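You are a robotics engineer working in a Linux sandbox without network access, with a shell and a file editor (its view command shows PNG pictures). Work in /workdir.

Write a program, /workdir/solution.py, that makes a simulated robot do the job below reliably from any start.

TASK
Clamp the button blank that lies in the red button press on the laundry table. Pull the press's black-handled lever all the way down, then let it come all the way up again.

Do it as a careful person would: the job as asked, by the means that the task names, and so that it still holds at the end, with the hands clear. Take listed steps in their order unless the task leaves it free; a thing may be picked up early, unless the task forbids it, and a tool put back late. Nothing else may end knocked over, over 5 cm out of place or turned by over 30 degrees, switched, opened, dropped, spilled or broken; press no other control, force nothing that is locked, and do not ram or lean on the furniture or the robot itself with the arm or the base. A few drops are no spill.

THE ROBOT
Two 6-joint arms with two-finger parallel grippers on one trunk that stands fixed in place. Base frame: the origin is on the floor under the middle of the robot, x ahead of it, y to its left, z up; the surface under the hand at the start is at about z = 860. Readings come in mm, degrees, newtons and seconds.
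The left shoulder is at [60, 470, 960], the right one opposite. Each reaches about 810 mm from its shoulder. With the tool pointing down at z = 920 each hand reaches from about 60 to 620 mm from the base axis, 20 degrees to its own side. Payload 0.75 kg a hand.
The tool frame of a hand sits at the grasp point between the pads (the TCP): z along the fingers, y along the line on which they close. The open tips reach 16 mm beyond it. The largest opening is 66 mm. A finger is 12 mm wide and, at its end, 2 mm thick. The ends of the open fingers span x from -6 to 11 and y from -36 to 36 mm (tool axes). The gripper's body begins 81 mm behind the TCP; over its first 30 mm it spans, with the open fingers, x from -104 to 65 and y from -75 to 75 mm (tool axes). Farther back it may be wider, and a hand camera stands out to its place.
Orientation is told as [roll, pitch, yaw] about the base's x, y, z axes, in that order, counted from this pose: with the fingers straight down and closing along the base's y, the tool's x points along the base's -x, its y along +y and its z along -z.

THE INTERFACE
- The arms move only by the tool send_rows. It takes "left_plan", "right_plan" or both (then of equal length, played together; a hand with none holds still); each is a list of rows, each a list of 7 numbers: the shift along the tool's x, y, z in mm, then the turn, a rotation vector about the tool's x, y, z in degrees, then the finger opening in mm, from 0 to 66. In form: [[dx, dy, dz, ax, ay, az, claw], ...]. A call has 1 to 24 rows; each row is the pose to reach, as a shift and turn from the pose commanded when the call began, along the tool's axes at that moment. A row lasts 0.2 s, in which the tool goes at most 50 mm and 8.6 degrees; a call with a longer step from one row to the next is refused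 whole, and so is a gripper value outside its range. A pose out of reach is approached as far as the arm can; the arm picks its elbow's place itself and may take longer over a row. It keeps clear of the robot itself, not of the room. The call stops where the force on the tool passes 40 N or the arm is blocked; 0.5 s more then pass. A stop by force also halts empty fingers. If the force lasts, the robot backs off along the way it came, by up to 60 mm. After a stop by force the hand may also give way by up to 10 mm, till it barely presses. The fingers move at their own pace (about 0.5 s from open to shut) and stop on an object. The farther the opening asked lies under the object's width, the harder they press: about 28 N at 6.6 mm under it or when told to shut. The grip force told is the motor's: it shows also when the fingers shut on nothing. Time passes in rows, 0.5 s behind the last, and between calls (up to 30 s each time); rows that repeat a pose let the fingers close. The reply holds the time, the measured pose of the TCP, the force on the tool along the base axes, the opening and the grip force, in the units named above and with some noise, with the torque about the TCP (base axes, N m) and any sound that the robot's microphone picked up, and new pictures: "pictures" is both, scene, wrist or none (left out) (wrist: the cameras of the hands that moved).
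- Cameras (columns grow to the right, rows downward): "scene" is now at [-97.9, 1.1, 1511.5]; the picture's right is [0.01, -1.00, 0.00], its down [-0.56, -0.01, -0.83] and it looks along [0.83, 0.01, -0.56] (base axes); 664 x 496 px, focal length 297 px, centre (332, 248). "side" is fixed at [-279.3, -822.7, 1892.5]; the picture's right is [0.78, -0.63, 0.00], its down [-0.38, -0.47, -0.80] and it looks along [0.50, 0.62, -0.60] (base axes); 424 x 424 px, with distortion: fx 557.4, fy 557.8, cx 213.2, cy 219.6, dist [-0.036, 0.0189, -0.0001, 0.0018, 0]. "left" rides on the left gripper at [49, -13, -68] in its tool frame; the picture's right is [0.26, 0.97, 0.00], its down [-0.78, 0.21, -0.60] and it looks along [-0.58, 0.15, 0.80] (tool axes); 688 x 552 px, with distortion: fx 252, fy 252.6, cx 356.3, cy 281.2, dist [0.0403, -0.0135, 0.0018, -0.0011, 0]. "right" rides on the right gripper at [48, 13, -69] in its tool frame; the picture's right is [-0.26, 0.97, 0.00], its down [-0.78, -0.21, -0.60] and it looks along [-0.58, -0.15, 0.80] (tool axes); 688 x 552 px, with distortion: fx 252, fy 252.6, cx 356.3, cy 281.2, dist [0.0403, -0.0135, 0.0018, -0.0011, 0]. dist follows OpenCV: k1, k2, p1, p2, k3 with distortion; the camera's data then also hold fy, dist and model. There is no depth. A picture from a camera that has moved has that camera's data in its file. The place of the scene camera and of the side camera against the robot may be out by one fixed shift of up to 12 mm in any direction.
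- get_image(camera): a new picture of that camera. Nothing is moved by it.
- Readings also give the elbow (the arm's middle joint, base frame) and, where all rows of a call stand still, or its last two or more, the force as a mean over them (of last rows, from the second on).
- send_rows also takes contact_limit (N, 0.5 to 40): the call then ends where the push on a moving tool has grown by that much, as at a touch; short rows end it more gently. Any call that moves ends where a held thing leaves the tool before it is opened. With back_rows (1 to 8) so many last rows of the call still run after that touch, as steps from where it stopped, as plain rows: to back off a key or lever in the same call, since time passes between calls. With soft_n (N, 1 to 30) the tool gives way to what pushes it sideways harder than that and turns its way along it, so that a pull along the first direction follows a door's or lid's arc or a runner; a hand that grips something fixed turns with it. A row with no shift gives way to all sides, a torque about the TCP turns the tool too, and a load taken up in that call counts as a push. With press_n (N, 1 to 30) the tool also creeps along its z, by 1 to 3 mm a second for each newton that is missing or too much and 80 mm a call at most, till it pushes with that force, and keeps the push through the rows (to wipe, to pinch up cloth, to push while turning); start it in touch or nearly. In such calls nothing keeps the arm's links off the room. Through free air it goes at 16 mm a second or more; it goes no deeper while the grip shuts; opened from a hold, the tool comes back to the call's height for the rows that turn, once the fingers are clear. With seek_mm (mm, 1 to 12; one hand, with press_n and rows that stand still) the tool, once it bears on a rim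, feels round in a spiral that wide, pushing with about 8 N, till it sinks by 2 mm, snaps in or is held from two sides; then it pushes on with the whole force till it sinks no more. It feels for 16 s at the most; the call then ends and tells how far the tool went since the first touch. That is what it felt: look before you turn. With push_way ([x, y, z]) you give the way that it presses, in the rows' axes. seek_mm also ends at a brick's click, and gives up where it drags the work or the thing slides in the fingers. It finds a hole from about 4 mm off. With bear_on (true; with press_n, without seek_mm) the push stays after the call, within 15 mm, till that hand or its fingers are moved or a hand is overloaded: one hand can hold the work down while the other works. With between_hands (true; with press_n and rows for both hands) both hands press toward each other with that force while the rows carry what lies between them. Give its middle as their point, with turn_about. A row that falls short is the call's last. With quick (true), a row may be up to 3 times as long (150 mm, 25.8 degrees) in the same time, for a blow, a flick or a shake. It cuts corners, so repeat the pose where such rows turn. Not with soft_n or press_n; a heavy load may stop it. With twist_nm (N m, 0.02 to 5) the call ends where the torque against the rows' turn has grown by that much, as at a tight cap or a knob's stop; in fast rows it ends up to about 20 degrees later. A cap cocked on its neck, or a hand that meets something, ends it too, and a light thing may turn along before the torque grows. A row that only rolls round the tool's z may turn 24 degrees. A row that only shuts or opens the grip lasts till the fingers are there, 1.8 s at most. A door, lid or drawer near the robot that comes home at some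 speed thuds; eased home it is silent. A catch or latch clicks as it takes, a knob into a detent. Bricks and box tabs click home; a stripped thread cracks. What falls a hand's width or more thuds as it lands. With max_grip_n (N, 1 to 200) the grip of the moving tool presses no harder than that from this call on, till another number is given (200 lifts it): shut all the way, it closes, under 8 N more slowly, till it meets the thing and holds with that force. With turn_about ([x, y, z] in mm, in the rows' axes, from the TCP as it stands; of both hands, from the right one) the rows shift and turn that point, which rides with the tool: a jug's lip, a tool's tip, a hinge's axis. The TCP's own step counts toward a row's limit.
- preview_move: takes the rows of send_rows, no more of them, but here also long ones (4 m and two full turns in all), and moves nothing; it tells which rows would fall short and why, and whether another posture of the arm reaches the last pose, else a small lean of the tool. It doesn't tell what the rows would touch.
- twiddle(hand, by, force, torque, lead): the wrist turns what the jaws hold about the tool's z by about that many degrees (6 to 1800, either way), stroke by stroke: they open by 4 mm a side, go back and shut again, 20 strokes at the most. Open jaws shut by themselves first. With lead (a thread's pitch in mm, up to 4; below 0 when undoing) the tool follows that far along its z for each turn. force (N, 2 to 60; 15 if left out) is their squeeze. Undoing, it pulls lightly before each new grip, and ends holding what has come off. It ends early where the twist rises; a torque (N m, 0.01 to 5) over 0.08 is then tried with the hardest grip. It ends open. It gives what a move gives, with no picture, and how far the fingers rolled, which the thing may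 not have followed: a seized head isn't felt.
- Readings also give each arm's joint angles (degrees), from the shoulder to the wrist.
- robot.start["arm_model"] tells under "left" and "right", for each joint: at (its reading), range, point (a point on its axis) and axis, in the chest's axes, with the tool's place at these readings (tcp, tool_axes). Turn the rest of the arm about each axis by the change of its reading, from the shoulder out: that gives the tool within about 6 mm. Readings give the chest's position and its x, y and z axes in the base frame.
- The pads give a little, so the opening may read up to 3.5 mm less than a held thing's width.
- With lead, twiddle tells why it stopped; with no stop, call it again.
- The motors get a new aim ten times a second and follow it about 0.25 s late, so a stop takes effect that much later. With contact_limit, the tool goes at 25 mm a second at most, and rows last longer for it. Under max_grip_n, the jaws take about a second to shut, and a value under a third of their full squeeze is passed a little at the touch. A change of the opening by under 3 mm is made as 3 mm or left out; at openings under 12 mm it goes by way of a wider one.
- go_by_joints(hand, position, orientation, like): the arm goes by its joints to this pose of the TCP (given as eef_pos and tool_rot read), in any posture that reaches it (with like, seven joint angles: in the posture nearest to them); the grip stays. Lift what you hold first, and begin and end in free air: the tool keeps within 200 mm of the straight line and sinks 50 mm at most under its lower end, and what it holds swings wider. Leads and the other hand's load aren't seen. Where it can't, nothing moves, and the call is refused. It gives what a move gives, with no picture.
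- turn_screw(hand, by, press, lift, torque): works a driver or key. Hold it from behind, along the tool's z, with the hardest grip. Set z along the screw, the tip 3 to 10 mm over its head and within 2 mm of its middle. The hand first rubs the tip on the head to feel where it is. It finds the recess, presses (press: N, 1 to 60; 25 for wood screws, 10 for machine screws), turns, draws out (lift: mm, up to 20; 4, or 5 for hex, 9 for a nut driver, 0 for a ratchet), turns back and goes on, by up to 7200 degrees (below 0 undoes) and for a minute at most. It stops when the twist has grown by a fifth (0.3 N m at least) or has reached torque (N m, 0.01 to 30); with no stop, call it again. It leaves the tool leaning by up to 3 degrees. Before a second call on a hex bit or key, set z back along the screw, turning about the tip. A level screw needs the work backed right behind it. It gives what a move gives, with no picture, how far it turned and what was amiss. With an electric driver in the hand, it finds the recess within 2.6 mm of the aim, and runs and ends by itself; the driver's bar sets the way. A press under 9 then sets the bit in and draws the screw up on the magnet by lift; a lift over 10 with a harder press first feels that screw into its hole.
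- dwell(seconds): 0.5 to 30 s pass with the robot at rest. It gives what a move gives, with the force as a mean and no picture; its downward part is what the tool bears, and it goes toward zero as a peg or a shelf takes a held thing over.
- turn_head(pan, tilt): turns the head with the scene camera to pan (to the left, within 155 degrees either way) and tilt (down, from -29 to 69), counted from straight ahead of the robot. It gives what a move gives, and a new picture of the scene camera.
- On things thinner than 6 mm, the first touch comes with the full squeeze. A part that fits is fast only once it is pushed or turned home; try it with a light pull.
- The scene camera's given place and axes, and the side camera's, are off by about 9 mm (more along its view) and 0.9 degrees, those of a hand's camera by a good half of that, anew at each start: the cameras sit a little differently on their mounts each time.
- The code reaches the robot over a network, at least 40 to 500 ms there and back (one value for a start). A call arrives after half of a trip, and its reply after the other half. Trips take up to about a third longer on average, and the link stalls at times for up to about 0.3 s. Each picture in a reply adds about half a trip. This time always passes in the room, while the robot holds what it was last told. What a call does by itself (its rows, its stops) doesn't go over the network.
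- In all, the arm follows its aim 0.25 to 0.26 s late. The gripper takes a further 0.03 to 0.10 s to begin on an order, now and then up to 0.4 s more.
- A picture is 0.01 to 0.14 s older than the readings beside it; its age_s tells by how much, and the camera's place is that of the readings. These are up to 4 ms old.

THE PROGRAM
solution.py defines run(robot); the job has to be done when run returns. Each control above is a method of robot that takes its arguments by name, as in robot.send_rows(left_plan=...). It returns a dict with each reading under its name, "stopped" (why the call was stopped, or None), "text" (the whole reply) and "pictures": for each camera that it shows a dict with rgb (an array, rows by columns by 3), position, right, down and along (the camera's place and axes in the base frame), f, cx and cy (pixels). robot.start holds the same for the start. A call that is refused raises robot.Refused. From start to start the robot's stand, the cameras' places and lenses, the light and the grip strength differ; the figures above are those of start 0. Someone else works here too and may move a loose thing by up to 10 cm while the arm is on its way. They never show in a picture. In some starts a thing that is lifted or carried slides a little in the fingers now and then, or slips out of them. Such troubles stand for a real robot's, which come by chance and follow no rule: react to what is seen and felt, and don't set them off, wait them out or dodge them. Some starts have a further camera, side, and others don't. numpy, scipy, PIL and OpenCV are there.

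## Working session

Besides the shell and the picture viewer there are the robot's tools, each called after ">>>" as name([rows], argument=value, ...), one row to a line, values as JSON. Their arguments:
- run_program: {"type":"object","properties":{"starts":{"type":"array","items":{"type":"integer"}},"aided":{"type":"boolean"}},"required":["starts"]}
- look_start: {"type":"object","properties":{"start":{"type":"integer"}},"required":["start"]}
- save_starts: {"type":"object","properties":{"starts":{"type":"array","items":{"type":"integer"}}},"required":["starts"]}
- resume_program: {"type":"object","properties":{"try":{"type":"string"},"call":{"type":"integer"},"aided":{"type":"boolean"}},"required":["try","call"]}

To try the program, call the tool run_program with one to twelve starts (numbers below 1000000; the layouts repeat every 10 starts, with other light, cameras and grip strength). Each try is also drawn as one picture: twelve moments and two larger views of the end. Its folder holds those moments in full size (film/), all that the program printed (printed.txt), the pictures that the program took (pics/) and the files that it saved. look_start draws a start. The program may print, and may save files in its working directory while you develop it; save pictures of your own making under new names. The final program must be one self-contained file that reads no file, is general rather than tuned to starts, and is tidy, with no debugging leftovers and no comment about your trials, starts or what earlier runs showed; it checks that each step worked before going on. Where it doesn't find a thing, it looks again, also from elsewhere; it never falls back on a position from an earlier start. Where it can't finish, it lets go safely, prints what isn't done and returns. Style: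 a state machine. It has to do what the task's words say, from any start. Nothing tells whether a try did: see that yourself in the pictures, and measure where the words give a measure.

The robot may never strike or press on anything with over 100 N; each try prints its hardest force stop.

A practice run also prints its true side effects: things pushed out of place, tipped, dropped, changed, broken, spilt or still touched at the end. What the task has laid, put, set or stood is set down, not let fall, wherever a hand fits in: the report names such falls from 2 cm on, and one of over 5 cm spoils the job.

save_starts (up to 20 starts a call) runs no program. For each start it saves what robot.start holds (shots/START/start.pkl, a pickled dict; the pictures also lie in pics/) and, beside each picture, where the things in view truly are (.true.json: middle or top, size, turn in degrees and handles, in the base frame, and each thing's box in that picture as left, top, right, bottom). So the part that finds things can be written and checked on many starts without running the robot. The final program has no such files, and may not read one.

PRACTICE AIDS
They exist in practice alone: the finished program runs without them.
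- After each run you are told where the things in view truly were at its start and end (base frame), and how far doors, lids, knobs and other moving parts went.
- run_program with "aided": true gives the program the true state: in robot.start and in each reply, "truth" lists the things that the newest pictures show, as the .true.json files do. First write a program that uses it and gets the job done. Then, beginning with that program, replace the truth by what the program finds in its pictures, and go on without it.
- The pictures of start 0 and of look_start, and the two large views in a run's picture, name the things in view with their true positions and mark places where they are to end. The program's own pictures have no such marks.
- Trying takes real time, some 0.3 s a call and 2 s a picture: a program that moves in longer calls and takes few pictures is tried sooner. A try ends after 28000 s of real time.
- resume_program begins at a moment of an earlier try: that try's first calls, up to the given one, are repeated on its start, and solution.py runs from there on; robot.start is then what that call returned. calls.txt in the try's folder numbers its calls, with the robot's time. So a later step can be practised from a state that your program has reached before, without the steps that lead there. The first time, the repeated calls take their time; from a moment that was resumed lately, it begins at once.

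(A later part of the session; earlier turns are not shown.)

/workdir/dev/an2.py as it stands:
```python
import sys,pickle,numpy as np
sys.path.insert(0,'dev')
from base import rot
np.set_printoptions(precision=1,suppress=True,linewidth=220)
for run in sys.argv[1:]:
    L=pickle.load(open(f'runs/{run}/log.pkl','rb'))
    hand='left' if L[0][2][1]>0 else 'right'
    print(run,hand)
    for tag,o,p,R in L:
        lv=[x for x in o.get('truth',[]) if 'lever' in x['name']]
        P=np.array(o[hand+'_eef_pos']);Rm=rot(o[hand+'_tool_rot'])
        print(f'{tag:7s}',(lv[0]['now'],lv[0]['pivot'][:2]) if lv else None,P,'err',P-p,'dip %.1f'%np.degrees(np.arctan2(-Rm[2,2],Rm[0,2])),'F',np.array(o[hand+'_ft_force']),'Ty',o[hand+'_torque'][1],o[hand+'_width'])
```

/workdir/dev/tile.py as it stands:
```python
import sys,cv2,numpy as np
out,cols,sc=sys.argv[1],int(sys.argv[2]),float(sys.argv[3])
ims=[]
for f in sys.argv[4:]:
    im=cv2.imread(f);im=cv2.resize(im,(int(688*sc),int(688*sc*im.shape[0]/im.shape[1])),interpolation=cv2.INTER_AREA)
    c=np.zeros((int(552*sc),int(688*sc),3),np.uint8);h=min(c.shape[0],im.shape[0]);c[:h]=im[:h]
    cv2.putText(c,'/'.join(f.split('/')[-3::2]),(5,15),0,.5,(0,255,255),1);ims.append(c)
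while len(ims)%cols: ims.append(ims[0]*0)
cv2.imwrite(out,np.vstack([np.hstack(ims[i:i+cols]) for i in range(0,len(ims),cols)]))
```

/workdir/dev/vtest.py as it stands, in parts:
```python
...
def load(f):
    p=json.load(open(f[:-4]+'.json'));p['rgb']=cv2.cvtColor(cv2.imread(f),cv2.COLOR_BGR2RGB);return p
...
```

View /workdir/runs/007_start1/film.png

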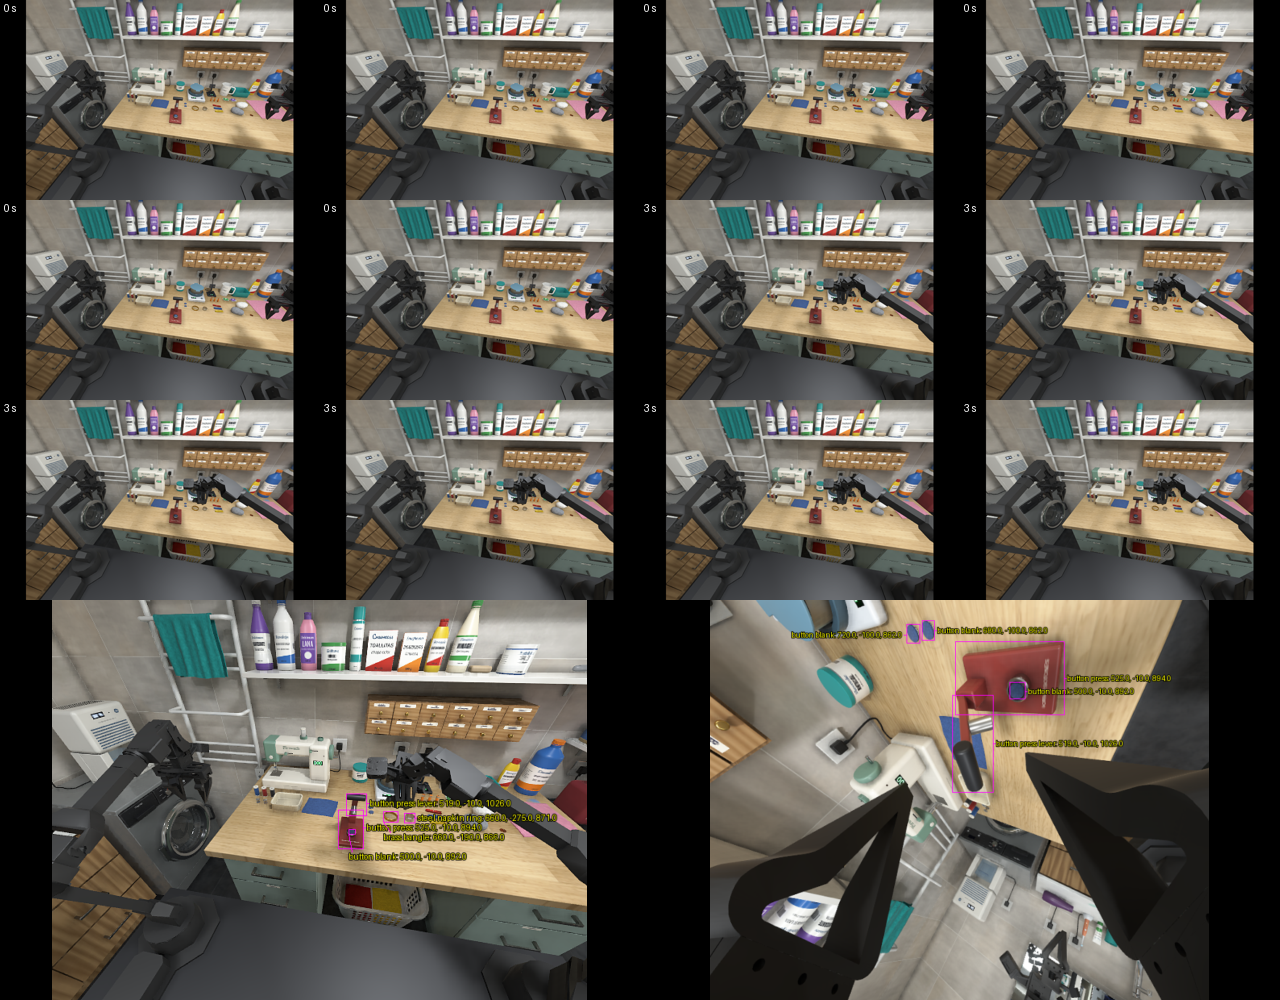

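```bash
cd /workdir && python dev/an2.py 004_start0 004_start2 003_start1 003_start2 2>&1 | cut -c1-190
```

```text
004_start0 left
joints  (-55.0, [535.0, 40.0]) [ 356.8  126.6 1172.1] err [-0.5  3.  -7.2] dip 52.9 F [-6.1 12.6 -9.3] Ty 0.31 66.0
pre     (-55.0, [535.0, 40.0]) [ 393.    59.8 1131. ] err [ 0.   1.7 -8.6] dip 53.3 F [-8.7 15.8 -7.9] Ty 0.3 66.0
at      (-55.0, [535.0, 40.0]) [ 434.4   39.1 1073.2] err [-3.2  0.4 -9.3] dip 53.1 F [-11.7  14.7  -6.7] Ty 0.12 66.0
shut    (-54.3, [535.0, 40.0]) [ 435.7   37.9 1074.3] err [-1.9 -0.8 -8.2] dip 52.7 F [-8.6 12.5 -0.2] Ty 0.03 18.7
d45     (-45.5, [535.0, 40.0]) [ 414.8   35.7 1058.8] err [-0.  -3.   1.3] dip 41.9 F [  3.7 -11.7  13.9] Ty 0.24 18.7
d35     (-36.4, [535.0, 40.0]) [ 395.    33.6 1038.7] err [-0.7 -5.1  3.9] dip 31.8 F [  2.6 -10.5  11.1] Ty 0.15 18.7
d25     (-27.6, [535.0, 40.0]) [ 379.4   32.1 1016.3] err [-1.5 -6.6  7.2] dip 21.6 F [  6.1 -10.1  12.4] Ty 0.57 18.7
d15     (-17.6, [535.0, 40.0]) [367.2  30.6 988.5] err [-3.5 -8.1  7.2] dip 11.3 F [  2.7 -10.9  11.8] Ty 1.01 18.7
d5      (-9.3, [535.0, 40.0]) [360.8  30.5 964.3] err [-4.7 -8.2 12.5] dip 3.6 F [  1.6 -10.1  13.8] Ty 0.78 18.7
d0      (-6.0, [535.0, 40.0]) [360.2  30.3 954.2] err [-4.6 -8.4 17.6] dip 3.0 F [-4.4 -0.4 18.8] Ty 0.29 18.5
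push0   (-3.8, [535.0, 40.0]) [360.   30.2 947.4] err [-4.8 -8.5 17.8] dip 3.0 F [-3.2 -4.  18.7] Ty 0.39 18.5
push1   (-2.0, [535.0, 40.0]) [360.3  30.5 941.5] err [-4.5 -8.2 18.9] dip 2.8 F [-2.5 -1.5 18.8] Ty 0.37 18.2
push2   (0.0, [535.0, 40.0]) [360.1  30.2 935.4] err [-4.7 -8.5 19.8] dip 2.8 F [-4.7  3.1 20.9] Ty 0.48 18.2
push3   (0.0, [535.0, 40.0]) [360.3  30.1 935.4] err [-4.5 -8.6 26.8] dip 2.2 F [-6.8  7.9 26.8] Ty 0.68 18.2
u0      (-2.3, [535.0, 40.0]) [360.8  30.4 942.4] err [-4.  -8.3  5.8] dip 3.4 F [  2.9 -16.4   7. ] Ty -0.02 18.0
u15     (-14.7, [534.0, 40.0]) [367.1  32.7 979.3] err [-3.6 -6.  -4.2] dip 11.4 F [ 2.  -4.8  1.4] Ty 0.0 17.8
u30     (-29.5, [534.0, 40.0]) [ 385.4   34.5 1019.3] err [-2.3 -4.2 -7.4] dip 26.8 F [ 0.5 -2.7  1.9] Ty -0.16 17.8
u45     (-45.0, [534.0, 41.0]) [ 415.4   39.  1055. ] err [ 0.6  0.3 -9.1] dip 42.1 F [-2.7 10.3  1.4] Ty -0.14 17.8
u55     (-55.0, [534.0, 40.0]) [ 439.    39.9 1071.4] err [  1.4   1.2 -13.1] dip 52.7 F [-5.6  8.6 -1.1] Ty -0.13 17.8
open    (-55.0, [534.0, 40.0]) [ 437.6   39.1 1070.9] err [  0.    0.4 -13.6] dip 53.1 F [-0.3  0.4  0.8] Ty 0.28 66.0
back    (-55.0, [534.0, 40.0]) [ 384.3   58.6 1132.2] err [  3.2  -4.7 -24.7] dip 54.0 F [ 0.6  1.8 -8. ] Ty -0.08 66.0
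        (-55.0, [534.0, 40.0]) [ 402.1  248.4 1088.2] err [  2.1  -1.6 -11.8] dip 53.7 F [11.  -9.7  5. ] Ty 0.26 20.4
level   (-55.0, [534.0, 40.0]) [401.1 251.9 969.2] err [ 1.1  1.9 -0.8] dip 0.5 F [ 1.8 -0.5  8.4] Ty 0.39 20.4
low0    (-55.0, [534.0, 40.0]) [401.1 251.8 963.8] err [ 1.1  1.8 -0.2] dip 0.4 F [ 3.  -1.2  7.9] Ty 0.38 20.4
low1    (-55.0, [534.0, 40.0]) [400.9 252.  957.3] err [ 0.9  2.  -0.7] dip 0.5 F [1.8 0.  8. ] Ty 0.37 20.4
low2    (-55.0, [534.0, 40.0]) [400.1 251.1 950.7] err [ 0.1  1.1 -1.3] dip 0.6 F [-0.6 -0.4  8.2] Ty 0.37 20.4
low3    (-55.0, [534.0, 40.0]) [400.1 251.6 944.3] err [ 0.1  1.6 -1.7] dip 0.6 F [-0.8  1.6  8.5] Ty 0.36 20.4
low4    (-55.0, [534.0, 40.0]) [399.5 252.2 937.4] err [-0.5  2.2 -2.6] dip 0.7 F [-1.   2.   8.6] Ty 0.38 20.4
low5    (-55.0, [534.0, 40.0]) [399.3 252.6 931.5] err [-0.7  2.6 -2.5] dip 0.8 F [-1.8  2.   8.3] Ty 0.37 20.4
low6    (-55.0, [534.0, 40.0]) [398.7 252.  932.9] err [-1.3  2.   4.9] dip -0.4 F [-9.3  5.7 23.1] Ty 2.57 20.4
        (-55.0, [534.0, 40.0]) [ 400.1  250.7 1012.7] err [  0.1   0.7 -15.3] dip 2.1 F [ -0.1  -0.2 -13.5] Ty -0.34 20.4
004_start2 right
joints  (-55.0, [535.0, -10.0]) [ 356.9  -95.9 1170.4] err [-0.4 -2.3 -8.9] dip 53.3 F [ -7.1 -13.9 -11.1] Ty 0.3 66.0
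pre     (-55.0, [535.0, -10.0]) [ 392.5  -30.4 1129.3] err [ -0.5  -2.3 -10.3] dip 53.3 F [-10.2 -17.8  -9.9] Ty 0.27 66.0
at      (-55.0, [535.0, -10.0]) [ 434.8   -9.1 1072.5] err [ -2.8  -0.4 -10. ] dip 53.2 F [-11.  -15.2  -5.4] Ty 0.16 66.0
shut    (-54.9, [535.0, -10.0]) [ 437.    -7.7 1074.3] err [-0.6  1.  -8.2] dip 52.6 F [-10.5 -17.9  -2.7] Ty 0.02 19.5
d45     (-46.1, [535.0, -10.0]) [ 416.1   -6.3 1058.6] err [1.3 2.4 1.1] dip 41.7 F [ 6.  14.9 14. ] Ty 0.31 19.5
d35     (-37.0, [535.0, -10.0]) [ 397.2   -5.1 1038.8] err [1.5 3.6 4. ] dip 31.5 F [ 6.1 15.2 11.1] Ty 0.28 19.2
d25     (-28.8, [535.0, -10.0]) [ 382.8   -4.7 1018.6] err [1.9 4.  9.5] dip 21.3 F [ 7.4  8.9 11.4] Ty 0.68 19.5
d15     (-19.2, [535.0, -10.0]) [370.3  -4.  992.5] err [-0.4  4.7 11.2] dip 10.9 F [ 3.9 10.6 12.7] Ty 1.09 19.5
d5      (-11.5, [535.0, -10.0]) [364.   -3.5 970.3] err [-1.5  5.2 18.5] dip 3.2 F [ 0.6  7.2 16. ] Ty 0.77 19.5
d0      (-8.6, [535.0, -10.0]) [363.3  -3.3 961.8] err [-1.5  5.4 25.2] dip 2.6 F [-3.8  1.6 20.8] Ty 0.47 19.2
push0   (-6.3, [535.0, -10.0]) [362.9  -3.3 954.6] err [-1.9  5.4 25. ] dip 2.6 F [-4.9 -2.4 21.9] Ty 0.43 19.2
push1   (-3.7, [535.0, -10.0]) [362.9  -3.5 946.5] err [-1.9  5.2 23.9] dip 2.7 F [-5.3 -2.8 22.3] Ty 0.5 18.9
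push2   (-1.9, [535.0, -10.0]) [362.9  -3.5 940.9] err [-1.9  5.2 25.3] dip 2.5 F [-4.9 -5.6 22.2] Ty 0.43 18.9
push3   (0.0, [535.0, -10.0]) [363.3  -3.4 935.1] err [-1.5  5.3 26.5] dip 2.5 F [ -7.4 -14.3  24. ] Ty 0.61 18.9
push4   (0.0, [535.0, -10.0]) [363.5  -3.3 935.2] err [-1.3  5.4 33.6] dip 1.8 F [ -6.7 -16.2  29.6] Ty 0.67 18.9
u0      (-5.1, [535.0, -10.0]) [364.3  -3.3 951.1] err [-0.5  5.4 14.5] dip 2.8 F [ 3.5 10.5 11. ] Ty -0.16 18.6
u15     (-16.3, [534.0, -10.0]) [370.7  -5.9 983.6] err [0.  2.8 0.1] dip 11.3 F [5.4 4.6 3.6] Ty 0.02 18.6
u30     (-30.9, [534.0, -10.0]) [ 388.6   -6.9 1022.2] err [ 0.9  1.8 -4.5] dip 26.3 F [5.1 6.8 2.8] Ty -0.28 18.6
u45     (-46.3, [532.0, -10.0]) [ 416.2  -10.1 1056.2] err [ 1.4 -1.4 -7.9] dip 42.2 F [ -3.6 -12.1  -0.4] Ty -0.19 18.3
u55     (-55.0, [531.0, -10.0]) [ 436.8  -10.7 1070.4] err [ -0.8  -2.  -14.1] dip 53.2 F [-16.3 -26.4  -6.9] Ty -0.45 18.3
open    (-55.0, [531.0, -10.0]) [ 437.2   -9.8 1073.1] err [ -0.4  -1.1 -11.4] dip 53.0 F [ -8.9 -15.1  -6.9] Ty 0.07 66.0
back    (-55.0, [531.0, -10.0]) [ 385.1  -28.2 1128.3] err [  4.    5.1 -28.6] dip 53.9 F [-1.1 -4.6 -9.8] Ty -0.11 66.0
003_start1 right
joints  (-55.0, [585.0, -10.0]) [ 442.8  -28.  1111.5] err [-0.8 -2.5 -9.8] dip 46.2 F [-11.9 -17.2  -7.1] Ty 0.31 66.1
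at      (-55.0, [585.0, -10.0]) [ 482.6  -10.8 1076.3] err [ -2.   -0.8 -10.1] dip 45.9 F [-14.2 -18.7  -6.9] Ty 0.15 66.1
shut    (-54.3, [585.0, -10.0]) [ 484.6  -10.5 1078.2] err [-0.  -0.5 -8.2] dip 45.7 F [-12.7 -19.3  -1.8] Ty 0.09 20.0
d45     (-45.3, [585.0, -10.0]) [ 464.2   -9.5 1060.6] err [ 2.9  0.5 -0.1] dip 40.6 F [ 8.6 14.5 13.1] Ty 0.1 20.0
d35     (-34.6, [585.0, -10.0]) [ 444.2   -8.3 1035.7] err [ 2.6  1.7 -1.7] dip 36.3 F [ 8.7 15.  11.7] Ty 0.05 19.7
d25     (-27.0, [584.0, -10.0]) [ 431.5   -7.9 1016.5] err [5.1 2.1 5.5] dip 31.5 F [10.3 15.4 10.5] Ty -0.09 19.7
d15     (-21.1, [583.0, -10.0]) [ 422.4   -8.8 1001.2] err [ 6.4  1.2 18.9] dip 26.0 F [12.6 12.3 14.6] Ty -0.25 19.7
d5      (-15.4, [583.0, -10.0]) [416.4  -7.5 985.5] err [ 5.7  2.5 33.2] dip 20.7 F [ 4.8  5.3 22.1] Ty -0.63 19.7
d0      (-12.0, [583.0, -10.0]) [413.8  -6.9 975.9] err [ 3.8  3.1 38.9] dip 17.9 F [-2.6 -0.8 24.4] Ty -1.04 20.0
push0   (-9.6, [583.0, -10.0]) [413.2  -6.1 968.9] err [ 3.2  3.9 40.9] dip 18.0 F [-7.4 -7.7 27.5] Ty -0.81 21.2
push1   (-6.8, [583.0, -10.0]) [412.4  -5.  961. ] err [ 2.4  5.  42. ] dip 17.9 F [-7.3 -9.1 29.3] Ty -0.79 22.3
push2   (-4.1, [583.0, -10.0]) [412.4  -4.2 953.3] err [ 2.4  5.8 43.3] dip 17.7 F [-8.3 -9.9 29.6] Ty -0.85 23.8
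push3   (-1.7, [584.0, -10.0]) [412.6  -3.5 946.5] err [ 2.6  6.5 45.5] dip 17.5 F [-8.2 -8.3 29.7] Ty -0.9 24.9
push4   (0.0, [584.0, -9.0]) [413.1  -2.4 941.6] err [ 3.1  7.6 49.6] dip 17.1 F [ -9.2 -11.   32.3] Ty -0.65 25.8
push5   (-10.2, [584.0, -9.0]) [416.7  -1.3 969.7] err [ 6.7  8.7 86.7] dip 13.5 F [-3.9 -9.4 14.4] Ty -0.23 19.4
u0      (-4.6, [584.0, -9.0]) [413.1  -3.2 954.7] err [ 3.1  6.8 17.7] dip 19.5 F [ 5.6  1.6 16.8] Ty -1.7 24.4
u25     (-22.9, [584.0, -9.0]) [ 427.    -6.5 1005.3] err [ 0.6  3.5 -5.7] dip 32.8 F [ 1.3 -2.1  7.4] Ty -0.87 21.8
u40     (-36.9, [584.0, -9.0]) [ 448.8   -8.3 1038.4] err [ -2.1   1.7 -11.1] dip 40.2 F [ -8.8 -12.2   2.9] Ty -0.22 19.1
u55     (-51.9, [584.0, -9.0]) [ 481.9   -9.5 1067.8] err [ -2.7   0.5 -12.6] dip 46.7 F [-14.6 -16.6   0.3] Ty -0.13 18.8
open    (-55.0, [584.0, -9.0]) [ 481.9  -10.3 1067.8] err [ -2.7  -0.3 -12.6] dip 46.9 F [ -9.4 -14.3  -8. ] Ty -0.28 65.5
back    (-55.0, [584.0, -9.0]) [ 431.7  -29.7 1100.4] err [  8.5   3.6 -41.4] dip 48.9 F [12.8 19.4  5.4] Ty -0.16 65.5
003_start2 right
joints  (-55.0, [535.0, -10.0]) [ 393.4  -28.4 1111.1] err [ -0.2  -2.9 -10.2] dip 46.1 F [ -8.1 -16.9  -8.5] Ty 0.15 66.0
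at      (-55.0, [535.0, -10.0]) [ 431.8  -11.3 1076. ] err [ -2.8  -1.3 -10.4] dip 46.3 F [-12.2 -18.1  -6.7] Ty 0.15 66.0
shut    (-54.6, [535.0, -10.0]) [ 433.7  -10.8 1077.3] err [-0.9 -0.8 -9.1] dip 45.7 F [ -6.8 -11.5  -0.8] Ty 0.31 20.1
d45     (-47.0, [535.0, -10.0]) [ 416.    -9.9 1062.9] err [4.7 0.1 2.2] dip 40.1 F [ 6.8 14.4 15.4] Ty 0.1 19.8
d35     (-38.0, [535.0, -10.0]) [ 396.9   -9.4 1042.3] err [5.3 0.6 4.9] dip 35.6 F [5.8 5.9 8.8] Ty -0.2 19.8
d25     (-30.1, [535.0, -10.0]) [ 383.3   -9.8 1022.3] err [ 6.9  0.2 11.3] dip 31.0 F [ 8.6 10.  12.4] Ty 0.16 19.8
d15     (-22.5, [535.0, -10.0]) [ 373.2   -9.4 1001.1] err [ 7.2  0.6 18.8] dip 26.4 F [ 7.9  8.1 16. ] Ty 0.08 19.5
d5      (-15.5, [535.0, -10.0]) [366.7  -9.  980.9] err [ 6.   1.  28.6] dip 21.3 F [ 0.3 -5.8 21.4] Ty -0.12 19.8
d0      (-12.4, [535.0, -10.0]) [364.6  -8.5 971.7] err [ 4.6  1.5 34.7] dip 18.5 F [ -3.7 -12.7  25.3] Ty -0.41 19.8
push0   (-11.4, [535.0, -10.0]) [364.3  -8.1 969.1] err [ 4.3  1.9 41.1] dip 18.1 F [-5.3 -8.6 29.6] Ty -0.61 19.8
push1   (-9.0, [535.0, -10.0]) [364.6  -6.  961.8] err [ 4.6  4.  42.8] dip 17.9 F [ -6.7 -10.5  29.4] Ty -0.72 20.7
push2   (-6.1, [535.0, -9.0]) [364.3  -4.8 953.6] err [ 4.3  5.2 43.6] dip 17.8 F [-6.2 -8.8 30.9] Ty -0.7 21.9
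push3   (-3.7, [535.0, -9.0]) [364.1  -4.1 946.6] err [ 4.1  5.9 45.6] dip 17.6 F [ -7.1 -11.5  33.7] Ty -0.81 23.1
push4   (-0.9, [535.0, -9.0]) [364.4  -3.4 938.7] err [ 4.4  6.6 46.7] dip 17.5 F [ -8.5 -13.6  33.6] Ty -0.87 24.6
push5   (-10.3, [536.0, -9.0]) [368.5  -1.7 964.5] err [ 8.5  8.3 81.5] dip 13.9 F [ -3.2 -10.1  15.7] Ty -0.25 18.9
u0      (-6.3, [535.0, -9.0]) [365.2  -3.4 954.3] err [ 5.2  6.6 17.3] dip 19.4 F [ 8.9  3.  17.2] Ty -1.64 22.8
u25     (-25.4, [534.0, -9.0]) [ 379.9   -6.7 1007.4] err [ 3.5  3.3 -3.6] dip 32.5 F [4.8 0.7 9.5] Ty -0.88 19.8
u40     (-36.5, [534.0, -9.0]) [ 397.6   -7.4 1034.7] err [ -3.3   2.6 -14.8] dip 40.4 F [-3.1 -8.9  1.7] Ty 0.01 18.9
u55     (-51.4, [534.0, -9.0]) [ 430.7   -8.1 1065.1] err [ -3.9   1.9 -15.3] dip 47.0 F [-11.1 -14.5   0.1] Ty -0.12 18.3
open    (-55.0, [534.0, -9.0]) [ 432.    -8.6 1065.6] err [ -2.6   1.4 -14.8] dip 46.8 F [ 0.7 -0.5 -0.9] Ty -0.17 65.7
back    (-55.0, [534.0, -9.0]) [ 382.8  -28.1 1103.9] err [  9.6   5.2 -37.9] dip 48.7 F [ 9.9 16.3  3.8] Ty -0.05 65.7
```

```bash
cd /workdir && diff dev/explore3.py dev/explore4.py; cat runs/004_start2/printed.txt | cut -c1-300; python - <<'E'
import pickle
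L=pickle.load(open('runs/004_start2/log.pkl','rb'))
for tag,o,p,R in L:
    if 'thud' in o['text'] or o['stopped']: print(tag, o.keys()); print(o['text'][-700:])
E
```

```text
22c22
<         if ex: print(tag,ex)
---
>         if ex and 'thud' not in str(ex): print(tag,ex)
38,39c38,39
<     t=[x for x in robot.start['truth'] if 'lever' in x['name']][0]
<     piv=np.array(t['pivot']);hand='left' if piv[1]>0 else 'right';s=1 if hand=='left' else -1
---
>     def truth(o): return np.array([x for x in o['truth'] if 'lever' in x['name']][0]['pivot'])
>     piv=truth(robot.start);hand='left' if piv[1]>0 else 'right';s=1 if hand=='left' else -1
44,46c44,47
<     robot.get_image(camera=hand)
<     a.line(H(55)-R[:,2]*70+[0,0,6],R,step=15,tag='pre',pictures='wrist')
<     a.line(H(55)+R[:,2]*5+[0,0,6],R,step=8,tag='at',pictures='wrist')
---
>     o=robot.get_image(camera=hand);piv=truth(o)
>     o=a.line(H(55)-R[:,2]*70+[0,0,6],R,step=15,tag='pre',pictures='wrist');piv=truth(o)
>     o=a.line(H(55)-R[:,2]*35+[0,0,8],R,step=15,tag='near',pictures='wrist');piv=truth(o)
>     a.line(H(55)+R[:,2]*2+[0,0,8],R,step=8,tag='at')
48,50c49,51
<     for d in (45,35,25,15,5,0):
<         R=tool(hand,max(5,d-3),15)
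<         o=a.line(H(d)+R[:,2]*5,R,step=6,tag=f'd{d}')
---
>     for d in (40,25,10,0):
>         R=tool(hand,max(12,d-3),15)
>         o=a.line(H(d)+R[:,2]*2+[0,0,8*d/55],R,step=6,tag=f'd{d}')
53c54
<         o=a.line(a.p-[0,0,7],a.R,step=3,tag=f'push{k}',pictures='wrist')
---
>         o=a.line(a.p-[0,0,7],a.R,step=3,tag=f'push{k}')
55c56
<     robot.get_image(camera='side');robot.get_image(camera='scene')
---
>     robot.get_image(camera=hand)
57,59c58,60
<     for d in (0,15,30,45,55):
<         R=tool(hand,max(5,d-3),15)
<         o=a.line(H(d)+R[:,2]*5+[0,0,d/55*8],R,step=6,tag=f'u{d}')
---
>     for d in (0,15,30,50):
>         R=tool(hand,max(12,d-3),15)
>         o=a.line(H(d)+R[:,2]*2+[0,0,d/55*8],R,step=6,tag=f'u{d}')
61,70c62
<     a.line(H(55)-R[:,2]*90+[0,0,8],R,pictures='both',tag='back')
<     if hand=='left':
<         R=tool(hand,0,15)
<         a.line(np.array([400,250,1100.]),a.R,step=30,w=20)
<         a.line(np.array([400,250,970.]),R,step=30,w=20,tag='level')
<         for k in range(14):
<             o=a.line(a.p-[0,0,6],R,step=3,tag=f'low{k}')
<             if o[hand+'_ft_force'][2]>15: break
<         robot.get_image(camera='side');robot.get_image(camera='scene')
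<         a.line(a.p+[0,0,100],R)
---
>     a.line(H(55)-R[:,2]*90+[0,0,20],R,pictures='wrist',tag='back')
push2 ['heard: thud']
push2 dict_keys(['stopped', 'text', 'time', 'left_eef_pos', 'left_tool_rot', 'left_ft_force', 'left_mean force', 'left_torque', 'left_width', 'left_grip_force', 'left_joint angles', 'left_elbow', 'right_eef_pos', 'right_tool_rot', 'right_ft_force', 'right_mean force', 'right_torque', 'right_width', 'right_grip_force', 'right_joint angles', 'right_elbow', "right joints allow a turn about the tool's z of", 'chest position', 'chest axes', 'head pan, tilt', 'heard', 'truth', 'pictures'])
: [0.04, -0.08, 0.01]
left_width: 66.0
left_grip_force: 0.1
left_joint angles: [-0.1, -19.3, 0.0, 90.8, 0.1, 109.0, -0.3]
left_elbow: [17.2, 470.0, 1263.0]
right_eef_pos: [362.9, -3.5, 940.9]
right_tool_rot: [-87.6, -2.8, 105.9]
right_ft_force: [-4.9, -5.6, 22.2]
right_mean force: [-4.79, -6.35, 22.25]
right_torque: [-0.17, 0.43, 0.23]
right_width: 18.9
right_grip_force: 32.6
right_joint angles: [74.9, 35.5, 0.0, 101.7, -112.2, 67.6, 53.8]
right_elbow: [118.1, -255.1, 1170.1]
right joints allow a turn about the tool's z of: [120.0, -230.0]
chest position: [-0.1, -0.2, 960.1]
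chest axes: [[1.0, 0.0, 0.0004], [0.0, 1.0, 0.0001], [-0.0004, -0.0001, 1.0]]
head pan, tilt: [-2.0, 42.7]
heard: thud
```

```bash
cd /workdir && python dev/tile.py dev/t.png 2 0.9 shots/10/pics/000_scene.png shots/10/pics/000_side.png shots/10/pics/000_left.png shots/0/pics/000_side.png; python - <<'E'
import pickle
s=pickle.load(open('shots/10/start.pkl','rb'));print(s['text'])
E
```

```text
time: 0.0
left_eef_pos: [243.0, 158.4, 1215.6]
left_tool_rot: [0.3, 0.2, -0.1]
left_ft_force: [0.0, 0.2, -0.4]
left_torque: [0.02, -0.03, 0.0]
left_width: 66.0
left_grip_force: 0.1
left_joint angles: [59.6, 11.4, 0.0, 43.5, 0.0, 125.6, 59.4]
left_elbow: [120.0, 369.1, 1242.0]
right_eef_pos: [300.3, -469.4, 1158.2]
right_tool_rot: [0.1, 0.4, 0.0]
right_ft_force: [0.3, -0.5, -0.1]
right_torque: [-0.07, -0.01, 0.01]
right_width: 66.0
right_grip_force: 0.1
right_joint angles: [0.0, -19.2, 0.0, 90.7, 0.1, 108.9, 0.0]
right_elbow: [16.9, -470.1, 1263.1]
chest position: [0.2, -0.1, 960.0]
chest axes: [[1.0, 0.0, 0.0], [0.0, 1.0, 0.0], [0.0, 0.0, 1.0]]
head pan, tilt: [-14.2, 48.3]
```

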